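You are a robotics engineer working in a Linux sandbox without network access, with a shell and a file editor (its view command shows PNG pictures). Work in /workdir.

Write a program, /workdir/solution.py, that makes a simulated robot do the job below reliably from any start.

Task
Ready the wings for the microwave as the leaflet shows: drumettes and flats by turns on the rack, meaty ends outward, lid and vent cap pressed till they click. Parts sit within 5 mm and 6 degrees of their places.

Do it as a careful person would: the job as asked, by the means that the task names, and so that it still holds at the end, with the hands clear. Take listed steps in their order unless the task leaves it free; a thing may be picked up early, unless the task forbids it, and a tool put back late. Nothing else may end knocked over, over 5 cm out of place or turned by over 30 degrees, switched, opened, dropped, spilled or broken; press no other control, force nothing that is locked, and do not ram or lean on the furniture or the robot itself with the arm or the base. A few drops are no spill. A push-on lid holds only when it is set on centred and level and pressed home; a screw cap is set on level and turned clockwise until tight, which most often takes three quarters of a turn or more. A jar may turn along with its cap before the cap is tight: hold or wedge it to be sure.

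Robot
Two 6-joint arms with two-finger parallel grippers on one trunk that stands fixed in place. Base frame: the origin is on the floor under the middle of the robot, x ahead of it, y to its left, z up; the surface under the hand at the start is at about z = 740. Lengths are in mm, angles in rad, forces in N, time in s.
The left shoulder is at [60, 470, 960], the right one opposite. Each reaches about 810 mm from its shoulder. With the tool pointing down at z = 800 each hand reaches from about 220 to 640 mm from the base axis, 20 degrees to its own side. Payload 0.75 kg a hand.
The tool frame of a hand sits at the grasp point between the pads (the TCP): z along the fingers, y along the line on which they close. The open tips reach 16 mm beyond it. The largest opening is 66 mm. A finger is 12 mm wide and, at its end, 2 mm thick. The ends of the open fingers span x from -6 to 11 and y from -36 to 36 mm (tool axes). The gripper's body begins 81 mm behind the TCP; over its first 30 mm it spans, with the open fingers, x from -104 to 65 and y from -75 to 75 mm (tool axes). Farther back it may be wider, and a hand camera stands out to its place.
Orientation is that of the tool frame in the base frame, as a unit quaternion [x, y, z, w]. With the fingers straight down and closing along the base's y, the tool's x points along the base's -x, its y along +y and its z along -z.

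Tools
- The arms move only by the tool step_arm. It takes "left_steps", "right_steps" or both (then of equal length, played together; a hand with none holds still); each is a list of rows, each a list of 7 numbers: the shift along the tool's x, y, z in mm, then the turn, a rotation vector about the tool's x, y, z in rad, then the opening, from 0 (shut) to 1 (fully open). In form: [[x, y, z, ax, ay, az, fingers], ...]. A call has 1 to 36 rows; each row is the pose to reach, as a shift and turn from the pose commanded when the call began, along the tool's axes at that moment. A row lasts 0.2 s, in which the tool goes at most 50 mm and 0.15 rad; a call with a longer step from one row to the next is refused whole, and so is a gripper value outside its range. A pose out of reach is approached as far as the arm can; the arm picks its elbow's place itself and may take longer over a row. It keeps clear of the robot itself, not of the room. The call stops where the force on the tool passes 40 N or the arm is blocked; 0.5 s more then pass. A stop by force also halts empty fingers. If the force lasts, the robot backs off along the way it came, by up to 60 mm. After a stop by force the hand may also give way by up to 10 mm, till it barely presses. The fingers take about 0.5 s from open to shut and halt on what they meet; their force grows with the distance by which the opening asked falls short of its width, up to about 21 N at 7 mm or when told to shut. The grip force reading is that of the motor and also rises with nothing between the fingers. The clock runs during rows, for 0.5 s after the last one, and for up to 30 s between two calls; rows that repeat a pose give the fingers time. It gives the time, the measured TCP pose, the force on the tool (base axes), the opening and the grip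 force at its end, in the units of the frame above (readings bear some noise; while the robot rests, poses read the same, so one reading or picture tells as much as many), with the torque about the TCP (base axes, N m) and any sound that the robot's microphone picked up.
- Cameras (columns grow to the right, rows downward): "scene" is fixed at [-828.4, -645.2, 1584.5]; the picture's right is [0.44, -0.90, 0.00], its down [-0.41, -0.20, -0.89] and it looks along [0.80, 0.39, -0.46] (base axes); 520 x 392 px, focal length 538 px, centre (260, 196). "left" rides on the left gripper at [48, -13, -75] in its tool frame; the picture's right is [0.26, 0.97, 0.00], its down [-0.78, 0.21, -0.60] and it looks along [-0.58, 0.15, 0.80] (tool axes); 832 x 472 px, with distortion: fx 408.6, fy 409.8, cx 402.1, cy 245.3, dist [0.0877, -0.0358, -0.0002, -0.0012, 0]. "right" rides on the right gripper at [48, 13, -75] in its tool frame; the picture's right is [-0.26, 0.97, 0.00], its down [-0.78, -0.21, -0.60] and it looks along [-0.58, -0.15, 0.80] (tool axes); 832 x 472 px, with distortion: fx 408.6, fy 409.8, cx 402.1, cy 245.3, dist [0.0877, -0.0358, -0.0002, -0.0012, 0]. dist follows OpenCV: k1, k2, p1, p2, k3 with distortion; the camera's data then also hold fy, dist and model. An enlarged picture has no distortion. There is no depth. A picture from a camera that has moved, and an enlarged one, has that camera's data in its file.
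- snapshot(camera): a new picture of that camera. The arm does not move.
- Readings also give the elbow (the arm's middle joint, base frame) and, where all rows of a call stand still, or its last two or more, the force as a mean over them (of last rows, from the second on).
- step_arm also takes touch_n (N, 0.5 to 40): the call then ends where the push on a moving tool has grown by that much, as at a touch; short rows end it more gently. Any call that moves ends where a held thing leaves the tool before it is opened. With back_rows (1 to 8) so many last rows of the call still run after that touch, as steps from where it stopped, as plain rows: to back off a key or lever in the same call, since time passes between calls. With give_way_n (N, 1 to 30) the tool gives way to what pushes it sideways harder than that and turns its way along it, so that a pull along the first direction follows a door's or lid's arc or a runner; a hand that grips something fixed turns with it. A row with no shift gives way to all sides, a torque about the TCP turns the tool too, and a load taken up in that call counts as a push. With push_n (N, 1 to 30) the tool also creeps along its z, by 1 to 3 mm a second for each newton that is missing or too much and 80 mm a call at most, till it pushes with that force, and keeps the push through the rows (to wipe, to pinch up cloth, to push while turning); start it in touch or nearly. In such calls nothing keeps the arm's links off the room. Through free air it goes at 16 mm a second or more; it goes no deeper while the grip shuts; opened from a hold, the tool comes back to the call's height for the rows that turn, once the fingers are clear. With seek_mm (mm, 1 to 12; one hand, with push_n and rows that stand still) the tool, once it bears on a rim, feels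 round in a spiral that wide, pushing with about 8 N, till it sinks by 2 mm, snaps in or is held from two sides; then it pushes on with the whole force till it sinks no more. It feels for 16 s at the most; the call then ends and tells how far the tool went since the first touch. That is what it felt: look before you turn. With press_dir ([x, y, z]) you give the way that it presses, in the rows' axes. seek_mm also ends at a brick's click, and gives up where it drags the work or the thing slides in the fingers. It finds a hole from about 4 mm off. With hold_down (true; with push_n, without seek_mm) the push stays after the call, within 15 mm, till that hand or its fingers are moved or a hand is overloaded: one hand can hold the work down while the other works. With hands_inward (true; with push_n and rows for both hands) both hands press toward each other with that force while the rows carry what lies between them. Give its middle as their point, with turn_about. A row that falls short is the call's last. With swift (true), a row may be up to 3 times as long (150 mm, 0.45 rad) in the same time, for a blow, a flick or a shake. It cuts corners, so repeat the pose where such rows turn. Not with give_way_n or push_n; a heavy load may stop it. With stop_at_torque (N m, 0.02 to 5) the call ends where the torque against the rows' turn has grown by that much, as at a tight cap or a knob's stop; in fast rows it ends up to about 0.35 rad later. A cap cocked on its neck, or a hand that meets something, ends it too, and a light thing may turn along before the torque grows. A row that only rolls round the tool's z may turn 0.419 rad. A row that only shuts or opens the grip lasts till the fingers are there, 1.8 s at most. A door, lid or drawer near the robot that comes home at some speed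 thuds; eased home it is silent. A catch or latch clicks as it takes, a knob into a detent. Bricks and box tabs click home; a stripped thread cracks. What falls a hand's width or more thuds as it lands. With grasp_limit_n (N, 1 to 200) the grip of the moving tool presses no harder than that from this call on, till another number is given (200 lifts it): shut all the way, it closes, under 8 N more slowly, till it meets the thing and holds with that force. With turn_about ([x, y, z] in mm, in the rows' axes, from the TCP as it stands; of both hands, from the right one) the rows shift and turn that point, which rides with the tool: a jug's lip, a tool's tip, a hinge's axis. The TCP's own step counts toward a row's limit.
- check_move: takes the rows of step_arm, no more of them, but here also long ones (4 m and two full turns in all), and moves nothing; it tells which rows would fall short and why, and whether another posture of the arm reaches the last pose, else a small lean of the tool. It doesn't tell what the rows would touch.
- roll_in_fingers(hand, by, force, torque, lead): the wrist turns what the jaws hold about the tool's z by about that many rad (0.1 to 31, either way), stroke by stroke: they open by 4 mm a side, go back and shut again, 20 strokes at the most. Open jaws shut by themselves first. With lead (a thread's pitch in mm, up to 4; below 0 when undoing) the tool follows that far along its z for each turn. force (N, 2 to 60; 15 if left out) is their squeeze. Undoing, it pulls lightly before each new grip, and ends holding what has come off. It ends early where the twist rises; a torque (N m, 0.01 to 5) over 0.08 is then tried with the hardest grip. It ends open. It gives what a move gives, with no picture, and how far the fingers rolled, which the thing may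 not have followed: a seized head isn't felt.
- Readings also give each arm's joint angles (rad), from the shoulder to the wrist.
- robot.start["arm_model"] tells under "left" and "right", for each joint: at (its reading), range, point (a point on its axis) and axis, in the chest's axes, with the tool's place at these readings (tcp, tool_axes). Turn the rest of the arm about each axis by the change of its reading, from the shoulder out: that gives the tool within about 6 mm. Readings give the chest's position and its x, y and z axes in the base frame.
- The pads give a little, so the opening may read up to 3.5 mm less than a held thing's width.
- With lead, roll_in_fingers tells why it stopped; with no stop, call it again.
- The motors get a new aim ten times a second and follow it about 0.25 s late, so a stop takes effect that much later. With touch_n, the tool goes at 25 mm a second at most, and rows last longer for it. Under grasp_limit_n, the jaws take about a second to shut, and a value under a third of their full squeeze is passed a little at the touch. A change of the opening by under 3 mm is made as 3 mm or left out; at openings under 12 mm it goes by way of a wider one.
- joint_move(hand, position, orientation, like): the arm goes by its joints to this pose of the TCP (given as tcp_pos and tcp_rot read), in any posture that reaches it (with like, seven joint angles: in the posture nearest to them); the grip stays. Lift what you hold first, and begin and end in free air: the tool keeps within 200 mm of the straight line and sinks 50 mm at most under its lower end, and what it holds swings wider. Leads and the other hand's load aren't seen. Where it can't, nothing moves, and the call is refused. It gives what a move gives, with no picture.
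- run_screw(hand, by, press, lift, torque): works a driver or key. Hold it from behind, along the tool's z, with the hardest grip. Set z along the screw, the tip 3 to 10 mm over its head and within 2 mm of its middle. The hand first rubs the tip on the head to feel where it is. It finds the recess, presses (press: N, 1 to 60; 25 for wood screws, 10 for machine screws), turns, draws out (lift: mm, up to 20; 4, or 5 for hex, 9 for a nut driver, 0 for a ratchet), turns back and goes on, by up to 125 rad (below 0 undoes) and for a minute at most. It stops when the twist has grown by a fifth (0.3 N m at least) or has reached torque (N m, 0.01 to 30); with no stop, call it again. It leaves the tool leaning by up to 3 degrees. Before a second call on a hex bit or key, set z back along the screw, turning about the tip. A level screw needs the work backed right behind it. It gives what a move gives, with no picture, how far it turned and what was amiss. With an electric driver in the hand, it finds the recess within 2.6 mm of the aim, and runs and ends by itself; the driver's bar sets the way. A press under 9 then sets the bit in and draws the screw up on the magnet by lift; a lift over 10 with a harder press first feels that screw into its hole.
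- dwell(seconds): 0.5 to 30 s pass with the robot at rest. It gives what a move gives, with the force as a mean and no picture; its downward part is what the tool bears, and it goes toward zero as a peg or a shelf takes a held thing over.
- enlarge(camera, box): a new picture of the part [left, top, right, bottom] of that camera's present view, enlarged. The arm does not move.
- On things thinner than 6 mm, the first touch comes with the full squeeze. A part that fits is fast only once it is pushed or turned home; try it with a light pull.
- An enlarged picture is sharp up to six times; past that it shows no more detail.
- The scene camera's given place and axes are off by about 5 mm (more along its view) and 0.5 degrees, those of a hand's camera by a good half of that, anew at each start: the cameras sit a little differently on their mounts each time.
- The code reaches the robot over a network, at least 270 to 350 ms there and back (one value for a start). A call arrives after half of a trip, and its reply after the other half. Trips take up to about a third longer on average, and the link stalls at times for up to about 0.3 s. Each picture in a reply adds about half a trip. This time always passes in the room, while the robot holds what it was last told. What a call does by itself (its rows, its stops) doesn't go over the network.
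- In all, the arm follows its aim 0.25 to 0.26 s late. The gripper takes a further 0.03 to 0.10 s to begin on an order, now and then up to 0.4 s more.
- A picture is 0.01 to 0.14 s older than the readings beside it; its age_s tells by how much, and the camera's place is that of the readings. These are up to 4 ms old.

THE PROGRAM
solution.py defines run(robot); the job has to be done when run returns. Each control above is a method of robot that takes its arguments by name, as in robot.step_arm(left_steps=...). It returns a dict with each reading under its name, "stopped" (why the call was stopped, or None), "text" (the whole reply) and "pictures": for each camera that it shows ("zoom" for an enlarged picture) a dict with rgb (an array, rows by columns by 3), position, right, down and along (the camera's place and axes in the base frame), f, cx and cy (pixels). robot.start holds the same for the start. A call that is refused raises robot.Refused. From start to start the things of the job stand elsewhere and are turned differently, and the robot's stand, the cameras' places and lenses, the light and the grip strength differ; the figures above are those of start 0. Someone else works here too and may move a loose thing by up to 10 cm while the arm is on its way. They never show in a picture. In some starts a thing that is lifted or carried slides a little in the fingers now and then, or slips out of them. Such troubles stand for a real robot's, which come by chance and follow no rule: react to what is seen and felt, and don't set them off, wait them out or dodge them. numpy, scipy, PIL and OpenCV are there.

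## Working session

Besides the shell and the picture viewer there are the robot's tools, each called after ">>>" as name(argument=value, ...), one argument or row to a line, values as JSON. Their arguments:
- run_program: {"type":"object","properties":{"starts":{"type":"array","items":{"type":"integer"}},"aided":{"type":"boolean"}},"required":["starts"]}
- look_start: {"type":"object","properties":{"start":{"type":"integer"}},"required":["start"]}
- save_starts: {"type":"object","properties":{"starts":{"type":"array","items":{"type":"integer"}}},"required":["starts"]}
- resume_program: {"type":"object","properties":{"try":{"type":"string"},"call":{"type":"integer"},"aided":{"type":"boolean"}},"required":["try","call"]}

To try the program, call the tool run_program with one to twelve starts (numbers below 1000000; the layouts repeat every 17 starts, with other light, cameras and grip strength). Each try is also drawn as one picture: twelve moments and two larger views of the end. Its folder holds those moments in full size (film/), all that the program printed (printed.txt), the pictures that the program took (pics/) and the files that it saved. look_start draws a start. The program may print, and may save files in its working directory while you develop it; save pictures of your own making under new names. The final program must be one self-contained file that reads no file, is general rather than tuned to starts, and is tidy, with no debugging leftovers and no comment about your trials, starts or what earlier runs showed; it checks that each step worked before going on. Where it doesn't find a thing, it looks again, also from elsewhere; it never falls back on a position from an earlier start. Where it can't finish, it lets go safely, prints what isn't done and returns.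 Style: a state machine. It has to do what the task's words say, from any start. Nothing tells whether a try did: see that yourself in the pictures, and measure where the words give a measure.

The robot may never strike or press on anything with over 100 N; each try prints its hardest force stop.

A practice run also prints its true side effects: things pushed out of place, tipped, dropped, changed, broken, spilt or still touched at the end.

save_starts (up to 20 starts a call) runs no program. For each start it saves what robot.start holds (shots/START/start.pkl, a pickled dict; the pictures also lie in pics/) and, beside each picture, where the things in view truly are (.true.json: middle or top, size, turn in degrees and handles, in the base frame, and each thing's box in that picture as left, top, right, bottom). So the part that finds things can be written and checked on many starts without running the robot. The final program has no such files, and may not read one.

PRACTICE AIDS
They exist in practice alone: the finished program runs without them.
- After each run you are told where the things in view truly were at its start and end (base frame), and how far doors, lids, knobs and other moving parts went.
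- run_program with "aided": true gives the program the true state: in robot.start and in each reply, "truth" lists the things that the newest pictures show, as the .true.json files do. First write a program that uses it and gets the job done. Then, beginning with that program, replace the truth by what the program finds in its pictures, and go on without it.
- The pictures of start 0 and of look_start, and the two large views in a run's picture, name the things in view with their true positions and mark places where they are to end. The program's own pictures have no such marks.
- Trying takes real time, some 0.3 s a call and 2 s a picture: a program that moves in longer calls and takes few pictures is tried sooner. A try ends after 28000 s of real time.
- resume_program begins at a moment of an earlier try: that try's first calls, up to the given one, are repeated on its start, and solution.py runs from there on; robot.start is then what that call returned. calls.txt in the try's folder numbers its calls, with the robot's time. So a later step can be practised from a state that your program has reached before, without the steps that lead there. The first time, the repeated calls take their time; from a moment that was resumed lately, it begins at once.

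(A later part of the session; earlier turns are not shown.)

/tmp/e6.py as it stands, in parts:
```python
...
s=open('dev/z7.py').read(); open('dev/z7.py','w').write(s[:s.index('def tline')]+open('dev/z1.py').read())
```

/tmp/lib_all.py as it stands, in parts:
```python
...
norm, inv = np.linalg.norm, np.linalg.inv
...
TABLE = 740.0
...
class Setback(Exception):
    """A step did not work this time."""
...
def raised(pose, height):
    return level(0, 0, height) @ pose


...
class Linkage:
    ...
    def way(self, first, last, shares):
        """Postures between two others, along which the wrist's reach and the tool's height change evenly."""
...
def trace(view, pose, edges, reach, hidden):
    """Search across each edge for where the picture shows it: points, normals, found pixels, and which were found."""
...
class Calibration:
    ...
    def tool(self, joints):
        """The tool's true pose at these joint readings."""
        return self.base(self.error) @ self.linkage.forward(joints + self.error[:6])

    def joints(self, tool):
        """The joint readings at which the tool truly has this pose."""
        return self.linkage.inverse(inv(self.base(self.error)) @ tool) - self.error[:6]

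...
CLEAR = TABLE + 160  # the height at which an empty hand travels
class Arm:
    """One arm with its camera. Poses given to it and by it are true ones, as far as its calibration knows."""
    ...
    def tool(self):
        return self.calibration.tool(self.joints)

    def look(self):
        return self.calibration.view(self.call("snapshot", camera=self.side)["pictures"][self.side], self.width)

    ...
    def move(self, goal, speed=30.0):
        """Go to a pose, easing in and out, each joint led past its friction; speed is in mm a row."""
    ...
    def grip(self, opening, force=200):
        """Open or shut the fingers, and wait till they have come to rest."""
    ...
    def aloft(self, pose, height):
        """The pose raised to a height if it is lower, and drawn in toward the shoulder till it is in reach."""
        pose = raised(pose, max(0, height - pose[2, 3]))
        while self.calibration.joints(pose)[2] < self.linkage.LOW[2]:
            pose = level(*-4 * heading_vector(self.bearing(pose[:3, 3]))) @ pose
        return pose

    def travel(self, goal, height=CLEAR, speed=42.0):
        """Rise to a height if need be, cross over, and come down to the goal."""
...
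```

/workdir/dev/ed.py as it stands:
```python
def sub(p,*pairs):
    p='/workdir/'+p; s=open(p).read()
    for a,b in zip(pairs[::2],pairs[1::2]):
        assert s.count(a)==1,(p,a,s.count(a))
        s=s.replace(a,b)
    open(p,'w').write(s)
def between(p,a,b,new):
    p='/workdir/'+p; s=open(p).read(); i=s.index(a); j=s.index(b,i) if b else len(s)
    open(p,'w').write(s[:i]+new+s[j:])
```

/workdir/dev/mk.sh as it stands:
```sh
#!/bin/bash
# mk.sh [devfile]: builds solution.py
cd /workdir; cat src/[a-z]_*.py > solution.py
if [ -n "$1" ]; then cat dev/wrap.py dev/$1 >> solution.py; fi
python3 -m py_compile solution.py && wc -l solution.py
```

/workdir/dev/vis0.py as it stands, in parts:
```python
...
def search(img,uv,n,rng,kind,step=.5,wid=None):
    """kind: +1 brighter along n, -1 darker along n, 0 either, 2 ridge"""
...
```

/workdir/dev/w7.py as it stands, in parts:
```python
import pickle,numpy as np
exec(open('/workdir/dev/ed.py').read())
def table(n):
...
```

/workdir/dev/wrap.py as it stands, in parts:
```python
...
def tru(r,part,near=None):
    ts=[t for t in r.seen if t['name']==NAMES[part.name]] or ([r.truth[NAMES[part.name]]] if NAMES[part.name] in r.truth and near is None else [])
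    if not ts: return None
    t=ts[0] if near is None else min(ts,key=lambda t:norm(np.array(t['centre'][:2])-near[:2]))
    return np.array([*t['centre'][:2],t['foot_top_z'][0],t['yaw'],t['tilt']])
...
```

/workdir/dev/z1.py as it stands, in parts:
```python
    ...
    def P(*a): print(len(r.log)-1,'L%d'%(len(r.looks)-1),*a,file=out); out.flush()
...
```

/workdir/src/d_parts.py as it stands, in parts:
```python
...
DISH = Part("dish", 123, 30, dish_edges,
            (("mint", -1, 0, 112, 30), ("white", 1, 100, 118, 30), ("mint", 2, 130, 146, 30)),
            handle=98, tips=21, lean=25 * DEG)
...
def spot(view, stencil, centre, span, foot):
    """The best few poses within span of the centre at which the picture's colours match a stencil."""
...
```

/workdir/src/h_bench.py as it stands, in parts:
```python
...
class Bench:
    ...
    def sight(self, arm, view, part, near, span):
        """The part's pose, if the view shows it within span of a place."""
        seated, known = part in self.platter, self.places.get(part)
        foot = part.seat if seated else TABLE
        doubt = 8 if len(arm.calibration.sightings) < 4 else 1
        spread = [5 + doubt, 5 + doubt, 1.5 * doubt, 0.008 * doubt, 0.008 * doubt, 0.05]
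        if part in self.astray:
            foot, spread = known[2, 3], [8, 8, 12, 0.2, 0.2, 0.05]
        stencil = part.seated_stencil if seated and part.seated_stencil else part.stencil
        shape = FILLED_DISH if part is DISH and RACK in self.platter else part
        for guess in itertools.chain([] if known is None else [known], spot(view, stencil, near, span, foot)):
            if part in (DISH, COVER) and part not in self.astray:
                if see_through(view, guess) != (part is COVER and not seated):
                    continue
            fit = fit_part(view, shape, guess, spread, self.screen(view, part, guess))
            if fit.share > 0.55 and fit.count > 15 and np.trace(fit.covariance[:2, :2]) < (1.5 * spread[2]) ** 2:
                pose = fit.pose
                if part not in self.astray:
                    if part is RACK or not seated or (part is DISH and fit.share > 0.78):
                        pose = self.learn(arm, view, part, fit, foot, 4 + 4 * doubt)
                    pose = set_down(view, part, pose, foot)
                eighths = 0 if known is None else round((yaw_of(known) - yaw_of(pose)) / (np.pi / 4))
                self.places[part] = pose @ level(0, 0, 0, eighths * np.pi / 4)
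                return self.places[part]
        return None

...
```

```bash
cd /workdir; ls dev/z*.py; head -20 dev/z5.py dev/z6.py | cut -c1-200 | grep -v "^    spy" | head -50; cat > /tmp/inj.py <<'E'

def inject(r,J,H,P):
    rng=np.random.default_rng(int(abs(r.start['left_tcp_pos'][0]*10+r.start['right_tcp_pos'][1]*1000))); travel=Arm.travel; n=Counter()
    J.states=[s for s in J.states if 'on the rack' not in s[0]]
    def f(arm,goal,height=CLEAR,speed=42.):
        if H.hold and H.hold.arm is arm and n[H.hold.part]<1 and height!=CLEAR:
            part=H.hold.part; n[part]+=1; u=rng.choice([0,rng.uniform(0,1),rng.uniform(0,1),rng.uniform(.7,1)])
            a,b=arm.aloft(arm.tool,height),arm.aloft(goal,height)
            mid=arm.calibration.tool(arm.linkage.way(arm.calibration.joints(a),arm.calibration.joints(b),[u])[0])
            travel(arm,mid,height,speed); arm.grip(min(66,part.width+14)); arm.move(arm.aloft(raised(arm.tool,40),0)); arm.look()
            t=tru(r,part); P('INJECTED DROP',part.name,'u %.2f'%u,t); print('drop',part.name,'u %.2f'%u,t,'off dish %.0f'%norm(t[:2]-H.places[DISH][:2,3]))
            raise Setback('injected')
        return travel(arm,goal,height,speed)
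    Arm.travel=f
E
cat /tmp/inj.py dev/z1.py > dev/z9.py; dev/mk.sh z9.py
```

```text
dev/z1.py
dev/z2.py
dev/z3.py
dev/z4.py
dev/z5.py
dev/z6.py
dev/z7.py
dev/z8.py
==> dev/z5.py <==
def run(robot):
    r,J,H=restore(robot,'025_start22',409); out=open('trace.txt','w'); arm=H.right
    def P(*a): print(len(r.log)-1,'L%d'%(len(r.looks)-1),*a,file=out); out.flush()
    def tw(near):
        t=min((t for t in r.seen if 'drumette' in t['name'] or 'flat' in t['name']),key=lambda t:norm(np.array(t['centre'][:2])-near[:2])); return t
    def show(s): return [(round(x.lie.roll/DEG),round(float(x.share),2),*np.r_[x.pose[:2,3],np.degrees(yaw_of(x.pose))].round().tolist()) for x in s]
    S={}
    def locate(view):
        s=[x for x in H.wings_in(view,S['w'].pose[:3,3],30,[S['w'].pose]) if x.kind is S['w'].kind]
        P('  hover',show(s)); return s[0].pose if s else S['w'].pose
    def survey(kind,n=3):
        ws=[]
        for view in H.views(arm,spot[:3,3]+[0,0,15],220,n):
            s=[x for x in H.wings_in(view,spot[:3,3],70) if x.kind is kind]; ws+=s; t=tw(spot[:3,3]); P('  view',show(s))
        P('NOW',kind.name,t['centre'],t['yaw'],t['tilt']); S['w']=max(ws,key=lambda x:x.share); return t['tilt']
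    def flick(path):
        w=S['w']; side=np.sign(w.lie.roll)
        H.pick(arm,w.lie,w.pose,spot,locate); H.put(spot,lambda v:spot)
        place=arm.tool@H.hold.pose; H.hold=None; arm.grip(66)
        tip=TIPS.copy(); tip[1]=-side*33*np.sign(arm.tool[:3,1]@place[:3,1])

==> dev/z6.py <==
def run(robot):
    r,J,H=restore(robot,'025_start33',329); out=open('trace.txt','w'); arm=H.left
    def P(*a): print(len(r.log)-1,'L%d'%(len(r.looks)-1),*a,file=out); out.flush()
    def tw(near):
        t=min((t for t in r.seen if 'drumette' in t['name'] or 'flat' in t['name']),key=lambda t:norm(np.array(t['centre'][:2])-near[:2])); return t
    S={}; J.pan=np.array([320,325,744.])
    def twist(kind,side,a,b):
        t=tw(spot[:3,3]); axis=level(*(t['centre'][:2]+S['off']),TABLE,np.radians(t['yaw']))@level(kind.handle,0,15.5); end=spot@level(kind.handle,0,15.5)
        ts=[[x@frame(turn(0,-side*y*DEG)@hand_rotation(h),np.zeros(3))@level(0,0,4)@level(*-TIPS) for x,y in ((axis,-a),(end,b))] for h in (0,np.pi)]
        t0,t1=min(ts,key=lambda t:arm.strain(np.array(t)).sum()); P('strain',arm.strain(np.array([t0,t1])))
        arm.travel(raised(t0,60)); arm.grip(48); arm.move(t0@level(0,0,-30),15); arm.shift(t0[:3,3]); arm.settle(t0[:3,3]); arm.grip(0,5); w=arm.width
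        arm.shift(t0[:3,3]+[0,0,20]); arm.move(raised(t1,20)); arm.shift(t1[:3,3]+[0,0,5]); arm.look(); t=tw(spot[:3,3]); P('turned',w,arm.width,t['centre'],t['tilt'],gap(t1,arm.tool)/np.repeat([1,DEG
        arm.grip(arm.width+11); arm.shift(carry(arm.tool,[0,0,-35])); arm.grip(66)
        n=len(r.looks)
        for view in H.views(arm,spot[:3,3]+[0,0,15],190,5,0.0): t=tw(spot[:3,3])
        P('NOW',kind.name,side,n,len(r.looks),t['centre'],t['yaw'],t['tilt']); return t['tilt']
    try:
        for kind,spot in ((FLAT,level(535,300,TABLE,-0.35)),(DRUMETTE,level(535,300,TABLE,-0.35))):
            w=min(J.loose_wings(kind),key=lambda w:-apart(w.pose,spot)); t=tw(w.pose[:3,3]); S['off']=w.pose[:2,3]-t['centre'][:2]; P(S['off']); home=w.pose
            H.pick(arm,kind,w.pose,spot,lambda v:min(H.wings_in(v,w.pose[:3,3],30,[w.pose]),key=lambda x:apart(x.pose,w.pose)).pose); H.put(spot,lambda v:spot); H.release(); arm.look()
2119 solution.py
```

>>> run_program(
  starts=[52,53,54,55],
  aided=true,
)

```text
start 52: the program ran to its end; ended at 1831 s after 906 calls; force stops 0; side effects: none; picture: runs/044_start52/film.png
truly, at the start (base frame, mm): round baking dish middle [499.0, -101.0, 755.0], turned 89.0 degrees; crisping rack middle [647.0, 197.0, 752.0], turned -84.0 degrees; barbecue drumette middle [329.0, 309.0, 762.0], turned 0.0 degrees; honey wing flat middle [417.0, 240.0, 760.0], turned -7.0 degrees; barbecue drumette middle [315.0, 118.0, 762.0], turned 174.0 degrees; honey wing flat middle [413.0, 176.0, 760.0], turned -2.0 degrees; barbecue drumette middle [323.0, 246.0, 762.0], turned 179.0 degrees; honey wing flat middle [421.0, 303.0, 760.0], turned -9.0 degrees; barbecue drumette middle [320.0, 182.0, 762.0], turned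 1.0 degrees; honey wing flat middle [410.0, 111.0, 760.0], turned 172.0 degrees; sauce pot middle [397.0, -297.0, 764.0], turned -137.0 degrees; splash cover middle [551.0, -533.0, 787.0], turned -106.0 degrees; sauce pot lid middle [317.0, -384.0, 751.0], turned 16.0 degrees; vent cap middle [308.0, -544.0, 748.0], turned 123.0 degrees; wing pan middle [369.0, 211.0, 747.0], turned -94.0 degrees
truly, at the end (base frame, mm): round baking dish middle [361.0, -57.0, 755.0], turned 89.0 degrees; crisping rack middle [363.0, -54.0, 757.0], turned -85.0 degrees; barbecue drumette middle [329.0, 309.0, 762.0], turned 0.0 degrees; honey wing flat middle [417.0, 240.0, 760.0], turned -7.0 degrees; barbecue drumette middle [315.0, 118.0, 762.0], turned 174.0 degrees; honey wing flat middle [413.0, 176.0, 760.0], turned -2.0 degrees; barbecue drumette middle [323.0, 246.0, 762.0], turned 179.0 degrees; honey wing flat middle [421.0, 303.0, 760.0], turned -9.0 degrees; barbecue drumette middle [320.0, 182.0, 762.0], turned 1.0 degrees; honey wing flat middle [410.0, 111.0, 760.0], turned 172.0 degrees; splash cover middle [363.0, -55.0, 809.0], turned -46.0 degrees; sauce pot lid middle [364.0, -54.0, 802.0], turned 16.0 degrees; vent cap middle [399.0, -130.0, 839.0], turned -51.0 degrees; wing pan middle [369.0, 211.0, 747.0], turned -94.0 degrees
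drop rack u 0.94 [379. -45. 738. -84.   9.] off dish 21
rack in the dish: injected
drop pot u 0.09 [ 388. -286.  740. -134.    0.] off dish 229
sauce pot in the hub: injected
drop lid u 0.24 [ 350. -319.  740.   17.    0.] off dish 261
lid clicked on: injected
drop cover u 0.92 [ 410.  -96.  733. -103.   10.] off dish 59
cover on the dish: injected
drop cap u 0.87 [ 399. -130.  830.  -51.    0.] off dish 80
vent cap clicked on: injected
vent cap clicked on: the cap is not to be seen
vent cap clicked on: the cap is not to be seen
vent cap clicked on: the cap is not to be seen
vent cap clicked on: the cap is not to be seen
vent cap clicked on: the cap is not to be seen
vent cap clicked on: the cap is not to be seen
vent cap clicked on: the cap is not to be seen
vent cap clicked on: the cap is not to be seen
vent cap clicked on: the cap is not to be seen
Not done: vent cap clicked on
calls 907 looks 241 clock 1831.2 1789.5

start 53: the program ran to its end; ended at 1077 s after 530 calls; force stops 0; side effects: none; picture: runs/044_start53/film.png
truly, at the start (base frame, mm): round baking dish middle [399.0, -95.0, 755.0], turned -180.0 degrees; crisping rack middle [627.0, 172.0, 752.0], turned -83.0 degrees; barbecue drumette middle [313.0, 295.0, 762.0], turned -2.0 degrees; honey wing flat middle [399.0, 222.0, 760.0], turned -9.0 degrees; barbecue drumette middle [292.0, 105.0, 762.0], turned 172.0 degrees; honey wing flat middle [393.0, 158.0, 760.0], turned -4.0 degrees; barbecue drumette middle [306.0, 232.0, 762.0], turned 177.0 degrees; honey wing flat middle [406.0, 286.0, 760.0], turned -11.0 degrees; barbecue drumette middle [300.0, 168.0, 762.0], turned -1.0 degrees; honey wing flat middle [387.0, 94.0, 760.0], turned 170.0 degrees; sauce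 pot middle [394.0, -284.0, 764.0], turned -22.0 degrees; splash cover middle [615.0, -439.0, 787.0], turned 3.0 degrees; sauce pot lid middle [418.0, -414.0, 751.0], turned 90.0 degrees; vent cap middle [363.0, -536.0, 748.0], turned -4.0 degrees; wing pan middle [350.0, 195.0, 747.0], turned -96.0 degrees
truly, at the end (base frame, mm): round baking dish middle [399.0, -95.0, 755.0], turned -180.0 degrees; crisping rack middle [398.0, -97.0, 757.0], turned -113.0 degrees; barbecue drumette middle [313.0, 295.0, 762.0], turned -2.0 degrees; honey wing flat middle [399.0, 222.0, 760.0], turned -9.0 degrees; barbecue drumette middle [292.0, 105.0, 762.0], turned 172.0 degrees; honey wing flat middle [393.0, 158.0, 760.0], turned -4.0 degrees; barbecue drumette middle [306.0, 232.0, 762.0], turned 177.0 degrees; honey wing flat middle [406.0, 286.0, 760.0], turned -11.0 degrees; barbecue drumette middle [300.0, 168.0, 762.0], turned -1.0 degrees; honey wing flat middle [387.0, 94.0, 760.0], turned 170.0 degrees; sauce pot middle [398.0, -98.0, 773.0], turned 98.0 degrees; splash cover middle [615.0, -439.0, 787.0], turned 3.0 degrees; sauce pot lid middle [451.0, -297.0, 751.0], turned -50.0 degrees; vent cap middle [363.0, -536.0, 748.0], turned -4.0 degrees; wing pan middle [350.0, 195.0, 747.0], turned -96.0 degrees
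drop rack u 0.88 [ 430.  -67.  737. -113.   13.] off dish 44
rack in the dish: injected
drop pot u 0.32 [ 384. -310.  738.   -9.   90.] off dish 213
sauce pot in the hub: injected
drop lid u 0.67 [ 451. -297.  740.  -50.  180.] off dish 206
lid clicked on: injected
lid clicked on: the fingers missed the lid
lid clicked on: the fingers missed the lid
lid clicked on: the fingers missed the lid
lid clicked on: the fingers missed the lid
lid clicked on: the fingers missed the lid
lid clicked on: the fingers missed the lid
lid clicked on: the fingers missed the lid
lid clicked on: the fingers missed the lid
lid clicked on: the fingers missed the lid
Not done: lid clicked on, dish in reach, cover on the dish, vent cap clicked on
calls 531 looks 103 clock 488.0 1077.3

start 54: the program ran to its end; ended at 1886 s after 919 calls; force stops 0; side effects: none; picture: runs/044_start54/film.png
truly, at the start (base frame, mm): round baking dish middle [411.0, -75.0, 755.0], turned -83.0 degrees; crisping rack middle [614.0, 288.0, 752.0], turned -106.0 degrees; barbecue drumette middle [302.0, 386.0, 762.0], turned 4.0 degrees; honey wing flat middle [395.0, 322.0, 760.0], turned -3.0 degrees; barbecue drumette middle [300.0, 194.0, 762.0], turned 178.0 degrees; honey wing flat middle [395.0, 257.0, 760.0], turned 2.0 degrees; barbecue drumette middle [301.0, 322.0, 762.0], turned -177.0 degrees; honey wing flat middle [395.0, 386.0, 760.0], turned -5.0 degrees; barbecue drumette middle [302.0, 258.0, 762.0], turned 5.0 degrees; honey wing flat middle [395.0, 193.0, 760.0], turned 176.0 degrees; sauce pot middle [316.0, -270.0, 764.0], turned 87.0 degrees; splash cover middle [512.0, -486.0, 787.0], turned 11.0 degrees; sauce pot lid middle [418.0, -282.0, 751.0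], turned 101.0 degrees; vent cap middle [285.0, -447.0, 748.0], turned 38.0 degrees; wing pan middle [348.0, 290.0, 747.0], turned -90.0 degrees
truly, at the end (base frame, mm): round baking dish middle [366.0, -5.0, 755.0], turned -84.0 degrees; crisping rack middle [366.0, -6.0, 757.0], turned -106.0 degrees; barbecue drumette middle [302.0, 386.0, 762.0], turned 4.0 degrees; honey wing flat middle [395.0, 322.0, 760.0], turned -3.0 degrees; barbecue drumette middle [300.0, 194.0, 762.0], turned 178.0 degrees; honey wing flat middle [395.0, 257.0, 760.0], turned 2.0 degrees; barbecue drumette middle [301.0, 322.0, 762.0], turned -177.0 degrees; honey wing flat middle [395.0, 386.0, 760.0], turned -5.0 degrees; barbecue drumette middle [302.0, 258.0, 762.0], turned 5.0 degrees; sauce pot middle [366.0, -5.0, 773.0], turned -81.0 degrees; splash cover middle [367.0, -5.0, 809.0], turned 10.0 degrees; sauce pot lid middle [366.0, -5.0, 802.0], turned 103.0 degrees; vent cap middle [396.0, -88.0, 839.0], turned 37.0 degrees; wing pan middle [348.0, 290.0, 747.0], turned -90.0 degrees
drop rack u 0.77 [ 435.   48.  770. -106.    0.] off dish 87
rack in the dish: injected
drop pot u 0.52 [ 344. -210.  736.  173.   90.] off dish 207
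sauce pot in the hub: injected
drop lid u 0.00 [ 420. -274.  740.  102.    0.] off dish 275
lid clicked on: injected
drop cover u 0.54 [ 495. -216.  736.   11.    7.] off dish 247
cover on the dish: injected
drop cap u 0.85 [396. -88. 830.  37.   0.] off dish 89
vent cap clicked on: injected
vent cap clicked on: the cap is not to be seen
vent cap clicked on: the cap is not to be seen
vent cap clicked on: the cap is not to be seen
vent cap clicked on: the cap is not to be seen
vent cap clicked on: the cap is not to be seen
vent cap clicked on: the cap is not to be seen
vent cap clicked on: the cap is not to be seen
vent cap clicked on: the cap is not to be seen
vent cap clicked on: the cap is not to be seen
Not done: vent cap clicked on
calls 920 looks 226 clock 1886.3 1844.6

start 55: the program ran to its end; ended at 954 s after 471 calls; force stops 0; side effects: none; picture: runs/044_start55/film.png
truly, at the start (base frame, mm): round baking dish middle [468.0, -33.0, 755.0], turned -86.0 degrees; crisping rack middle [660.0, 337.0, 752.0], turned 174.0 degrees; barbecue drumette middle [354.0, 357.0, 762.0], turned 1.0 degrees; honey wing flat middle [444.0, 289.0, 760.0], turned -6.0 degrees; barbecue drumette middle [344.0, 166.0, 762.0], turned 175.0 degrees; honey wing flat middle [441.0, 225.0, 760.0], turned -1.0 degrees; barbecue drumette middle [350.0, 293.0, 762.0], turned -180.0 degrees; honey wing flat middle [447.0, 353.0, 760.0], turned -8.0 degrees; barbecue drumette middle [348.0, 229.0, 762.0], turned 2.0 degrees; honey wing flat middle [439.0, 161.0, 760.0], turned 173.0 degrees; sauce pot middle [314.0, -216.0, 764.0], turned 14.0 degrees; splash cover middle [531.0, -391.0, 787.0], turned -3.0 degrees; sauce pot lid middle [321.0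, -349.0, 751.0], turned 33.0 degrees; vent cap middle [340.0, -454.0, 748.0], turned -87.0 degrees; wing pan middle [396.0, 259.0, 747.0], turned -93.0 degrees
truly, at the end (base frame, mm): round baking dish middle [366.0, -12.0, 755.0], turned -81.0 degrees; crisping rack middle [363.0, -15.0, 757.0], turned 171.0 degrees; honey wing flat middle [444.0, 289.0, 760.0], turned -6.0 degrees; barbecue drumette middle [344.0, 166.0, 762.0], turned 175.0 degrees; honey wing flat middle [441.0, 225.0, 760.0], turned -1.0 degrees; barbecue drumette middle [350.0, 293.0, 762.0], turned -180.0 degrees; honey wing flat middle [447.0, 353.0, 760.0], turned -8.0 degrees; barbecue drumette middle [348.0, 229.0, 762.0], turned 2.0 degrees; honey wing flat middle [439.0, 163.0, 760.0], turned 174.0 degrees; sauce pot middle [363.0, -16.0, 773.0], turned 37.0 degrees; splash cover middle [364.0, -13.0, 809.0], turned -2.0 degrees; sauce pot lid middle [363.0, -16.0, 802.0], turned 41.0 degrees; vent cap middle [364.0, -13.0, 854.0], turned -70.0 degrees; wing pan middle [396.0, 259.0, 747.0], turned -93.0 degrees
drop rack u 0.79 [446.  40. 768. 170.   1.] off dish 99
rack in the dish: injected
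drop pot u 0.67 [352. -86. 747.  12.  13.] off dish 74
sauce pot in the hub: injected
sauce pot in the hub: the right arm stopped: stopped in row 1 (right hand): the held thing left the tool; the commanded pose is now the measured one
drop lid u 0.77 [ 372. -103.  749.   41.   11.] off dish 91
lid clicked on: injected
drop cover u 0.50 [ 492. -199.  734.   -2.    7.] off dish 226
cover on the dish: injected
drop cap u 0.10 [ 349. -414.  740.  -70.    0.] off dish 401
vent cap clicked on: injected
The wings are ready for the microwave.
calls 472 looks 99 clock 723.5 953.8
```

```bash
cd /workdir; python3 - <<'E'
exec(open('/workdir/dev/ed.py').read())
sub('src/h_bench.py','''        if part in self.astray:
            foot, spread = known[2, 3], [8, 8, 12, 0.2, 0.2, 0.05]
''','''        feet = [foot]
        if part in self.astray:
            feet, spread = [known[2, 3], TABLE + 30, TABLE + 90], [8, 8, 12, 0.2, 0.2, 0.05]
''','''        for guess in itertools.chain([] if known is None else [known], spot(view, stencil, near, span, foot)):
''','''        spotted = (guess for height in feet for guess in spot(view, stencil, near, span, height))
        for guess in itertools.chain([] if known is None else [known], spotted):
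''')
E
sed -n '/    def sight(self/,/return None$/p' src/h_bench.py; dev/mk.sh z9.py
```

```text
    def sight(self, arm, view, part, near, span):
        """The part's pose, if the view shows it within span of a place."""
        seated, known = part in self.platter, self.places.get(part)
        foot = part.seat if seated else TABLE
        doubt = 8 if len(arm.calibration.sightings) < 4 else 1
        spread = [5 + doubt, 5 + doubt, 1.5 * doubt, 0.008 * doubt, 0.008 * doubt, 0.05]
        feet = [foot]
        if part in self.astray:
            feet, spread = [known[2, 3], TABLE + 30, TABLE + 90], [8, 8, 12, 0.2, 0.2, 0.05]
        stencil = part.seated_stencil if seated and part.seated_stencil else part.stencil
        shape = FILLED_DISH if part is DISH and RACK in self.platter else part
        spotted = (guess for height in feet for guess in spot(view, stencil, near, span, height))
        for guess in itertools.chain([] if known is None else [known], spotted):
            if part in (DISH, COVER) and part not in self.astray:
                if see_through(view, guess) != (part is COVER and not seated):
                    continue
            fit = fit_part(view, shape, guess, spread, self.screen(view, part, guess))
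            if fit.share > 0.55 and fit.count > 15 and np.trace(fit.covariance[:2, :2]) < (1.5 * spread[2]) ** 2:
                pose = fit.pose
                if part not in self.astray:
                    if part is RACK or not seated or (part is DISH and fit.share > 0.78):
                        pose = self.learn(arm, view, part, fit, foot, 4 + 4 * doubt)
                    pose = set_down(view, part, pose, foot)
                eighths = 0 if known is None else round((yaw_of(known) - yaw_of(pose)) / (np.pi / 4))
                self.places[part] = pose @ level(0, 0, 0, eighths * np.pi / 4)
                return self.places[part]
        return None
2121 solution.py
```

>>> run_program(
  starts=[52,56,57,58],
  aided=true,
)

```text
start 52: the program ran to its end; ended at 1047 s after 530 calls; force stops 0; side effects: none; picture: runs/045_start52/film.png
truly, at the start (base frame, mm): round baking dish middle [499.0, -101.0, 755.0], turned 89.0 degrees; crisping rack middle [647.0, 197.0, 752.0], turned -84.0 degrees; barbecue drumette middle [329.0, 309.0, 762.0], turned 0.0 degrees; honey wing flat middle [417.0, 240.0, 760.0], turned -7.0 degrees; barbecue drumette middle [315.0, 118.0, 762.0], turned 174.0 degrees; honey wing flat middle [413.0, 176.0, 760.0], turned -2.0 degrees; barbecue drumette middle [323.0, 246.0, 762.0], turned 179.0 degrees; honey wing flat middle [421.0, 303.0, 760.0], turned -9.0 degrees; barbecue drumette middle [320.0, 182.0, 762.0], turned 1.0 degrees; honey wing flat middle [410.0, 111.0, 760.0], turned 172.0 degrees; sauce pot middle [397.0, -297.0, 764.0], turned -137.0 degrees; splash cover middle [551.0, -533.0, 787.0], turned -106.0 degrees; sauce pot lid middle [317.0, -384.0, 751.0], turned 16.0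 degrees; vent cap middle [308.0, -544.0, 748.0], turned 123.0 degrees; wing pan middle [369.0, 211.0, 747.0], turned -94.0 degrees
truly, at the end (base frame, mm): round baking dish middle [363.0, -62.0, 755.0], turned 89.0 degrees; crisping rack middle [362.0, -61.0, 757.0], turned -84.0 degrees; barbecue drumette middle [329.0, 309.0, 762.0], turned 0.0 degrees; honey wing flat middle [417.0, 240.0, 760.0], turned -7.0 degrees; barbecue drumette middle [315.0, 118.0, 762.0], turned 174.0 degrees; honey wing flat middle [413.0, 176.0, 760.0], turned -2.0 degrees; barbecue drumette middle [323.0, 246.0, 762.0], turned 179.0 degrees; honey wing flat middle [421.0, 303.0, 760.0], turned -9.0 degrees; barbecue drumette middle [320.0, 182.0, 762.0], turned 1.0 degrees; honey wing flat middle [410.0, 111.0, 760.0], turned 172.0 degrees; sauce pot middle [362.0, -62.0, 773.0], turned -134.0 degrees; splash cover middle [363.0, -62.0, 809.0], turned -104.0 degrees; sauce pot lid middle [362.0, -62.0, 802.0], turned 14.0 degrees; vent cap middle [363.0, -62.0, 854.0], turned -55.0 degrees; wing pan middle [369.0, 211.0, 747.0], turned -94.0 degrees
drop rack u 0.94 [379. -50. 738. -83.   9.] off dish 20
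rack in the dish: injected
drop pot u 0.09 [ 390. -286.  740. -134.    0.] off dish 224
sauce pot in the hub: injected
drop lid u 0.24 [ 350. -324.  740.   17.    0.] off dish 262
lid clicked on: injected
lid clicked on: the lid has slid too far in the fingers
drop cover u 0.92 [ 413. -101.  733. -106.   10.] off dish 61
cover on the dish: injected
drop cap u 0.87 [ 404. -134.  830.  -57.    0.] off dish 81
vent cap clicked on: injected
The wings are ready for the microwave.
calls 531 looks 120 clock 783.3 1046.7

start 56: the program ran to its end; ended at 1333 s after 648 calls; force stops 0; side effects: none; picture: runs/045_start56/film.png
truly, at the start (base frame, mm): round baking dish middle [547.0, 30.0, 755.0], turned 74.0 degrees; crisping rack middle [708.0, 340.0, 752.0], turned -90.0 degrees; barbecue drumette middle [425.0, 435.0, 762.0], turned 4.0 degrees; honey wing flat middle [518.0, 371.0, 760.0], turned -3.0 degrees; barbecue drumette middle [424.0, 243.0, 762.0], turned 178.0 degrees; honey wing flat middle [518.0, 307.0, 760.0], turned 2.0 degrees; barbecue drumette middle [424.0, 371.0, 762.0], turned -177.0 degrees; honey wing flat middle [518.0, 435.0, 760.0], turned -5.0 degrees; barbecue drumette middle [425.0, 307.0, 762.0], turned 5.0 degrees; honey wing flat middle [519.0, 243.0, 760.0], turned 176.0 degrees; sauce pot middle [383.0, -174.0, 764.0], turned -66.0 degrees; splash cover middle [615.0, -303.0, 787.0], turned 108.0 degrees; sauce pot lid middle [380.0, -359.0, 751.0], turned -117.0 degrees; vent cap middle [364.0, -446.0, 748.0], turned 69.0 degrees; wing pan middle [471.0, 339.0, 747.0], turned -90.0 degrees
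truly, at the end (base frame, mm): round baking dish middle [459.0, -20.0, 755.0], turned 74.0 degrees; crisping rack middle [457.0, -20.0, 757.0], turned -99.0 degrees; honey wing flat middle [518.0, 371.0, 760.0], turned -3.0 degrees; barbecue drumette middle [424.0, 243.0, 762.0], turned 178.0 degrees; honey wing flat middle [518.0, 307.0, 760.0], turned 2.0 degrees; barbecue drumette middle [424.0, 371.0, 762.0], turned -177.0 degrees; honey wing flat middle [517.0, 435.0, 760.0], turned -5.0 degrees; barbecue drumette middle [425.0, 307.0, 762.0], turned 5.0 degrees; honey wing flat middle [519.0, 243.0, 760.0], turned 176.0 degrees; sauce pot middle [457.0, -20.0, 773.0], turned 55.0 degrees; splash cover middle [615.0, -303.0, 787.0], turned 108.0 degrees; sauce pot lid middle [455.0, -103.0, 760.0], turned 54.0 degrees; vent cap middle [364.0, -446.0, 748.0], turned 69.0 degrees; wing pan middle [471.0, 339.0, 747.0], turned -90.0 degrees
drop rack u 0.63 [575.  91. 730. -88.  12.] off dish 165
rack in the dish: injected
drop pot u 0.09 [ 336. -203.  734.  -54.   91.] off dish 218
sauce pot in the hub: injected
drop lid u 0.90 [ 455. -103.  749.   54.  180.] off dish 83
lid clicked on: injected
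lid clicked on: the fingers missed the lid
lid clicked on: the fingers missed the lid
lid clicked on: the fingers missed the lid
lid clicked on: the fingers missed the lid
lid clicked on: the fingers missed the lid
lid clicked on: the fingers missed the lid
lid clicked on: the fingers missed the lid
lid clicked on: the fingers missed the lid
lid clicked on: the fingers missed the lid
Not done: lid clicked on, dish in reach, cover on the dish, vent cap clicked on
calls 649 looks 118 clock 579.4 1332.5

start 57: the program ran to its end; ended at 2561 s after 1240 calls; force stops 0; side effects: none; picture: runs/045_start57/film.png
truly, at the start (base frame, mm): round baking dish middle [583.0, -77.0, 755.0], turned -75.0 degrees; crisping rack middle [688.0, 242.0, 752.0], turned -73.0 degrees; barbecue drumette middle [375.0, 356.0, 762.0], turned 1.0 degrees; honey wing flat middle [465.0, 288.0, 760.0], turned -6.0 degrees; barbecue drumette middle [365.0, 165.0, 762.0], turned 175.0 degrees; honey wing flat middle [462.0, 224.0, 760.0], turned -1.0 degrees; barbecue drumette middle [370.0, 292.0, 762.0], turned -180.0 degrees; honey wing flat middle [467.0, 352.0, 760.0], turned -8.0 degrees; barbecue drumette middle [369.0, 228.0, 762.0], turned 2.0 degrees; honey wing flat middle [460.0, 160.0, 760.0], turned 173.0 degrees; sauce pot middle [332.0, -544.0, 764.0], turned -23.0 degrees; splash cover middle [582.0, -423.0, 787.0], turned 177.0 degrees; sauce pot lid middle [372.0, -129.0, 751.0], turned 31.0 degrees; vent cap middle [361.0, -443.0, 748.0], turned -80.0 degrees; wing pan middle [417.0, 258.0, 747.0], turned -93.0 degrees
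truly, at the end (base frame, mm): round baking dish middle [423.0, -39.0, 755.0], turned -76.0 degrees; crisping rack middle [420.0, -38.0, 757.0], turned -150.0 degrees; barbecue drumette middle [375.0, 356.0, 762.0], turned 1.0 degrees; honey wing flat middle [465.0, 288.0, 760.0], turned -6.0 degrees; barbecue drumette middle [365.0, 165.0, 762.0], turned 175.0 degrees; honey wing flat middle [462.0, 224.0, 760.0], turned -1.0 degrees; barbecue drumette middle [370.0, 292.0, 762.0], turned -180.0 degrees; honey wing flat middle [467.0, 352.0, 760.0], turned -8.0 degrees; barbecue drumette middle [369.0, 228.0, 762.0], turned 2.0 degrees; honey wing flat middle [460.0, 160.0, 760.0], turned 173.0 degrees; sauce pot middle [420.0, -38.0, 773.0], turned 88.0 degrees; splash cover middle [424.0, -39.0, 809.0], turned 177.0 degrees; sauce pot lid middle [420.0, -38.0, 802.0], turned 30.0 degrees; vent cap middle [424.0, -39.0, 854.0], turned -80.0 degrees; wing pan middle [417.0, 258.0, 747.0], turned -93.0 degrees
rack in the dish: the rack or its place is out of reach
drop rack u 0.29 [728. 312. 740. -80.   0.] off dish 422
rack in the dish: injected
drop pot u 0.00 [ 281. -497.  734.   50.   91.] off dish 504
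sauce pot in the hub: injected
sauce pot in the hub: the pot is not to be seen
sauce pot in the hub: the pot is not to be seen
sauce pot in the hub: the pot is not to be seen
drop lid u 0.00 [ 372. -129.  740.   30.    0.] off dish 178
lid clicked on: injected
drop cover u 0.85 [ 479. -106.  731.  177.   10.] off dish 87
cover on the dish: injected
drop cap u 0.00 [ 331. -444.  740.  -81.    0.] off dish 414
vent cap clicked on: injected
The wings are ready for the microwave.
calls 1241 looks 264 clock 2325.6 2560.6

start 58: the program ran to its end; ended at 2876 s after 1524 calls; force stops 0; side effects: none; picture: runs/045_start58/film.png
truly, at the start (base frame, mm): round baking dish middle [406.0, -82.0, 755.0], turned 89.0 degrees; crisping rack middle [676.0, 185.0, 752.0], turned -81.0 degrees; barbecue drumette middle [298.0, 330.0, 762.0], turned 7.0 degrees; honey wing flat middle [394.0, 272.0, 760.0], turned 0.0 degrees; barbecue drumette middle [307.0, 139.0, 762.0], turned -179.0 degrees; honey wing flat middle [397.0, 208.0, 760.0], turned 5.0 degrees; barbecue drumette middle [300.0, 267.0, 762.0], turned -174.0 degrees; honey wing flat middle [391.0, 336.0, 760.0], turned -2.0 degrees; barbecue drumette middle [305.0, 202.0, 762.0], turned 8.0 degrees; honey wing flat middle [402.0, 144.0, 760.0], turned 179.0 degrees; sauce pot middle [283.0, -341.0, 764.0], turned -84.0 degrees; splash cover middle [568.0, -363.0, 787.0], turned -91.0 degrees; sauce pot lid middle [369.0, -341.0, 751.0], turned 59.0 degrees; vent cap middle [380.0, -440.0, 748.0], turned 57.0 degrees; wing pan middle [349.0, 237.0, 747.0], turned -87.0 degrees
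truly, at the end (base frame, mm): round baking dish middle [370.0, -34.0, 755.0], turned 88.0 degrees; crisping rack middle [370.0, -36.0, 757.0], turned -81.0 degrees; barbecue drumette middle [298.0, 330.0, 762.0], turned 7.0 degrees; honey wing flat middle [394.0, 272.0, 760.0], turned 0.0 degrees; barbecue drumette middle [307.0, 139.0, 762.0], turned -179.0 degrees; honey wing flat middle [397.0, 208.0, 760.0], turned 5.0 degrees; barbecue drumette middle [300.0, 267.0, 762.0], turned -174.0 degrees; honey wing flat middle [391.0, 336.0, 760.0], turned -2.0 degrees; barbecue drumette middle [305.0, 202.0, 762.0], turned 8.0 degrees; honey wing flat middle [402.0, 144.0, 760.0], turned 179.0 degrees; sauce pot middle [371.0, -36.0, 773.0], turned 127.0 degrees; splash cover middle [372.0, -33.0, 809.0], turned -91.0 degrees; sauce pot lid middle [371.0, -36.0, 802.0], turned 60.0 degrees; vent cap middle [396.0, -97.0, 839.0], turned 2.0 degrees; wing pan middle [349.0, 237.0, 747.0], turned -87.0 degrees
drop rack u 0.98 [369. -36. 745. -81.   0.] off dish 12
rack in the dish: injected
drop pot u 0.63 [ 315. -224.  731.  -18.   90.] off dish 190
sauce pot in the hub: injected
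sauce pot in the hub: the pot is not to be seen
drop lid u 0.42 [ 398. -225.  740.   59.    0.] off dish 190
lid clicked on: injected
drop cover u 0.00 [ 565. -364.  740.  -91.    0.] off dish 384
cover on the dish: injected
drop cap u 0.99 [399. -95. 830.  -1. 180.] off dish 68
vent cap clicked on: injected
vent cap clicked on: the cap does not find its place
vent cap clicked on: the cap does not find its place
vent cap clicked on: the cap does not find its place
vent cap clicked on: the cap has slid too far in the fingers
vent cap clicked on: the cap has slid too far in the fingers
vent cap clicked on: the cap does not find its place
vent cap clicked on: the cap does not find its place
vent cap clicked on: the cap does not find its place
vent cap clicked on: the cap does not find its place
Not done: vent cap clicked on
calls 1525 looks 367 clock 1185.2 2876.0
```

```bash
cd /workdir; cat > /tmp/v.py <<'E'
import glob,re,numpy as np,collections
N=collections.Counter(); S=collections.defaultdict(list)
for f in sorted(glob.glob('runs/0[2-4]*/trace.txt')):
    cur=None; ev=[]
    for l in open(f):
        if ' approach ' in l or 'CRAMPED' in l: cur=None
        m=re.search(r'held (\w+) \[([^\]]*)\]',l)
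        if m:
            p=np.array(m[2].split(),float)
            if cur is None: N[m[1]]+=1; n=m[1]
            elif np.linalg.norm(p-cur)>1.5 and n==m[1]: S[m[1]].append(round(float(np.linalg.norm(p-cur)),1)); ev.append(m[1][:3]+'~')
            cur=p; name=m[1]
        if 'SETBACK' in l and ('left the tool' in l or 'slid' in l or 'slipped' in l): ev.append(name[:3].upper()+('!' if 'slid ' not in l else '~~'))
    print(f[5:-10],' '.join(ev))
print(N); print({k:(len(v),v[:12]) for k,v in S.items()})
E
python3 /tmp/v.py
```

```text
020_start0 lid~ dru~ fla~ fla~
021_start1 rac~ dru~ fla~
021_start12 fla~ fla~ fla~
021_start14 dru~ dru~ dru~ dru~
021_start8 fla~ FLA!
022_start14 
022_start19 fla~
022_start20 lid~ DRU! cap~
022_start21 
022_start22 
022_start23 dru~ cap~
024_start21 
024_start22 pot~ pot~ lid~ dru~ dru~ dru~ dru~ fla~
024_start24 
024_start26 
024_start27 rac~ DRU!
024_start28 
025_start22 dru~ DRU!
025_start30 fla~ cov~ cap~
025_start32 
025_start33 dru~ CAP~~
025_start39 dru~ dru~ fla~ fla~
025_start47 
027_start33 
028_start22 
029_start33 
030_start33 
031_start22 dru~ dru~
031_start30 dru~ FLA! fla~
031_start33 lid~ lid~
031_start39 DRU! DRU! dru~
032_start22 dru~ FLA!
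032_start33 dru~ fla~ fla~
032_start39 dru~ FLA!
032_start41 
033_start35 rac~ rac~ DRU! fla~ fla~ fla~
033_start36 lid~ lid~ dru~ dru~ fla~ fla~ fla~ fla~ cov~ cap~
033_start37 lid~
033_start38 dru~ dru~
034_start37 
034_start40 dru~ dru~ dru~
034_start42 
034_start43 POT!
034_start44 POT! pot~
034_start45 DRU! dru~
040_start42 
040_start46 dru~ dru~
040_start48 
040_start49 lid~ dru~
040_start51 dru~
044_start52 lid~ lid~
044_start53 pot~
044_start54 pot~ lid~
044_start55 rac~ rac~ POT!
045_start52 pot~ lid~ lid~ LID~~ lid~ cap~
045_start56 pot~ pot~
045_start57 pot~ pot~ pot~ pot~
045_start58 pot~ pot~ lid~ CAP~~ CAP~~
Counter({'drumette': 255, 'flat': 223, 'pot': 61, 'rack': 59, 'lid': 57, 'cap': 55, 'cover': 51})
{'lid': (16, [2.0, 1.6, 3.4, 1.9, 1.9, 3.3, 2.3, 1.6, 2.0, 1.6, 3.1, 1.8]), 'drumette': (34, [3.3, 7.9, 8.1, 3.4, 5.5, 4.2, 1.6, 4.3, 3.5, 2.4, 2.0, 3.4]), 'flat': (22, [1.9, 2.3, 2.5, 2.6, 2.5, 2.4, 2.5, 2.7, 2.7, 1.6, 1.9, 3.6]), 'rack': (6, [5.4, 3.5, 5.7, 5.1, 9.5, 3.3]), 'cap': (5, [1.6, 1.7, 1.8, 6.2, 1.7]), 'pot': (14, [5.1, 3.7, 2.5, 32.9, 36.6, 3.3, 51.9, 59.5, 54.8, 1.6, 1.8, 21.9]), 'cover': (2, [3.1, 6.6])}
```

```bash
cd /workdir; grep -E "STATE|SETBACK|BERTHS|INJ|held pot|reached|!!" runs/045_start57/trace.txt | cut -c1-170 | sed -n '2,40p'; grep -E "STATE|SETBACK|BERTHS|INJ|held pot|!!" runs/045_start58/trace.txt | cut -c1-170 | sed -n '7,24p'
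```

```text
84 L24 STATE dish in reach cpu 9
105 L29  reached [-0.61  0.23 -0.6  -0.22  0.28 -0.4 ]
130 L34  reached [-0.58 -0.34  0.24  0.27  0.07  0.  ]
155 L39  reached [-0.02 -0.43  0.63  0.26 -0.37  0.13]
174 L42 STATE rack in the dish cpu 13
183 L44 SETBACK the rack or its place is out of reach
183 L44 STATE rack in the dish cpu 14
204 L49  reached [-0.44  0.21 -0.04  0.03  0.34  0.05]
225 L51  reached [-1.77 -0.85 -1.69  0.18  0.85  0.22]
234 L53 INJECTED DROP rack u 0.29 [728. 312. 740. -80.   0.]
234 L53 SETBACK injected
238 L53 STATE rack in the dish cpu 17
249 L55  reached [-0.27 -0.04 -1.16  0.1   0.42  0.5 ]
277 L62 STATE sauce pot in the hub cpu 21
291 L64  reached [-0.01 -0.15  0.11  0.05  0.21  0.71]
294 L65   held pot [11.5 -1.3 43.6] [ 335.2 -543.2  740. ] err [ 2.2  1.8 -0. ] yaw -21.9 tilt 0.1/0 0.83/84 0.81/82 w 44.5
299 L65   !! heard: thud
301 L66 INJECTED DROP pot u 0.00 [ 281. -497.  734.   50.   91.]
301 L66 SETBACK injected
305 L66 STATE sauce pot in the hub cpu 22
332 L74 BERTHS right 264
339 L75  reached [-0.11 -0.5   0.74  0.13 -0.08  0.04]
342 L76   held pot [-28.7  -1.3   6.3] [ 297.6 -516.4  762.1] err [ 17.6 -17.4  28.1] yaw -6.0 tilt 90.0/91 0.10/8 0.32/27 0.37/31 0.06/5 0.79/66 0.82/69 0.19/15 0.05/4 0
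385 L84 BERTHS right 108
393 L85  reached [-0.05  0.42 -0.43  0.1  -0.27 -0.56]
396 L86   held pot [-29.9  -1.    5.3] [ 402.3 -270.   761.4] err [22.3 13.  26.4] yaw -2.1 tilt 89.8/90 0.88/74 0.89/75 0.26/22 0.14/12 0.29/24 0.10/8 0.14/11 0.29/23 0.
439 L94 BERTHS right 192
446 L95  reached [-0.29  0.14  0.49 -0.02 -0.18 -0.44]
449 L96   held pot [-28.6  -1.3   6.5] [ 430.6 -600.6  759.9] err [ 21.6 -11.6  24.9] yaw 8.1 tilt 88.8/90 0.87/73 0.12/10 0.36/30 0.17/14 0.85/71 0.82/69 0.10/5 0.07/4 0
505 L110 SETBACK the pot is not to be seen
505 L110 STATE sauce pot in the hub cpu 43
540 L118 BERTHS right 108
547 L119  reached [-0.13  0.02  0.74  0.17 -0.06 -0.07]
550 L120   held pot [-29.6  -1.3   6.4] [ 401.8 -272.   761.3] err [21.8 13.  26.3] yaw -21.1 tilt 89.4/90 0.83/70 0.87/73 0.82/69 0.18/15 0.17/14 0.13/11 0.14/11 0.17/14
593 L128 BERTHS right 192
601 L129  reached [-0.09  0.43 -0.31  0.08 -0.02 -0.05]
604 L130   held pot [-29.4  -0.7   5.2] [ 430.1 -599.1  761.1] err [ 22.1 -12.1  27.1] yaw -0.1 tilt 90.0/91 0.62/52 0.14/12 0.42/35 0.11/9 0.81/68 0.88/74 0.00/0 0.07/4 
647 L138 BERTHS right 108
655 L139  reached [ 0.25  0.47  0.47  0.03 -0.08  0.47]
187 L44 STATE sauce pot in the hub cpu 17
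201 L47   held pot [ 9.2  0.5 45. ] [ 273.6 -344.   740. ] err [-9.4 -3.  -0. ] yaw -7.0 tilt 0.2/0 0.71/69 0.85/82 w 44.2
208 L48 INJECTED DROP pot u 0.63 [ 315. -224.  731.  -18.   90.]
208 L48 SETBACK injected
212 L48 STATE sauce pot in the hub cpu 19
242 L56 BERTHS right 552
253 L58   held pot [-28.8  -0.3   5.4] [ 312.1 -201.6  761.1] err [-2.9 22.4 31.1] yaw -20.8 tilt 90.2/90 0.42/35 0.07/6 0.82/68 0.86/71 0.06/5 0.36/30 0.36/20 0.07/4 0.0
296 L66 BERTHS right 444
309 L68   held pot [-29.5  -0.1   4.7] [ 428.5 -568.8  763.1] err [ 12.5 -14.8  33.1] yaw 10.3 tilt 90.3/90 0.83/70 0.12/10 0.27/22 0.12/10 0.87/73 0.88/74 0.02/1 0.02/1 
353 L76 BERTHS right 420
363 L78   held pot [-29.   -0.6   5.9] [ 550.4 -599.8  760.9] err [16.4 -2.8 29.9] yaw -1.8 tilt 89.0/90 0.82/68 0.18/15 0.07/6 0.36/30 0.12/10 0.88/73 0.10/6 0.04/2 0.06
421 L92 SETBACK the pot is not to be seen
421 L92 STATE sauce pot in the hub cpu 41
454 L100 BERTHS right 408
465 L102   held pot [29.1  0.3 18.9] [ 638.1 -597.7  762.8] err [14.1 -1.7 31.8] yaw -11.6 tilt 89.9/90 0.75/63 0.35/29 0.09/7 0.09/7 0.06/5 0.67/56 0.02/1 0.00/0 0.00/0 
493 L106   held pot [19.6  0.5 40.4] [610.8 -86.1 739.7] err [-10.2  -0.1  -0.3] yaw 7.3 tilt 0.2/0 0.62/61 0.64/63 w 44.9
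498 L107   held pot [19.6  0.5 40.4] [356.4 -39.9 794.8] err [-9.6 -0.9 -0.2] yaw 7.1 tilt 0.2/0 0.65/64 0.64/63 w 44.9
500 L108   held pot [19.6  0.5 40.4] [357.  -41.6 771.7] err [-10.   -0.6   0.7] yaw 8.0 tilt 0.5/0 0.63/62 0.62/61 w 44.9
```

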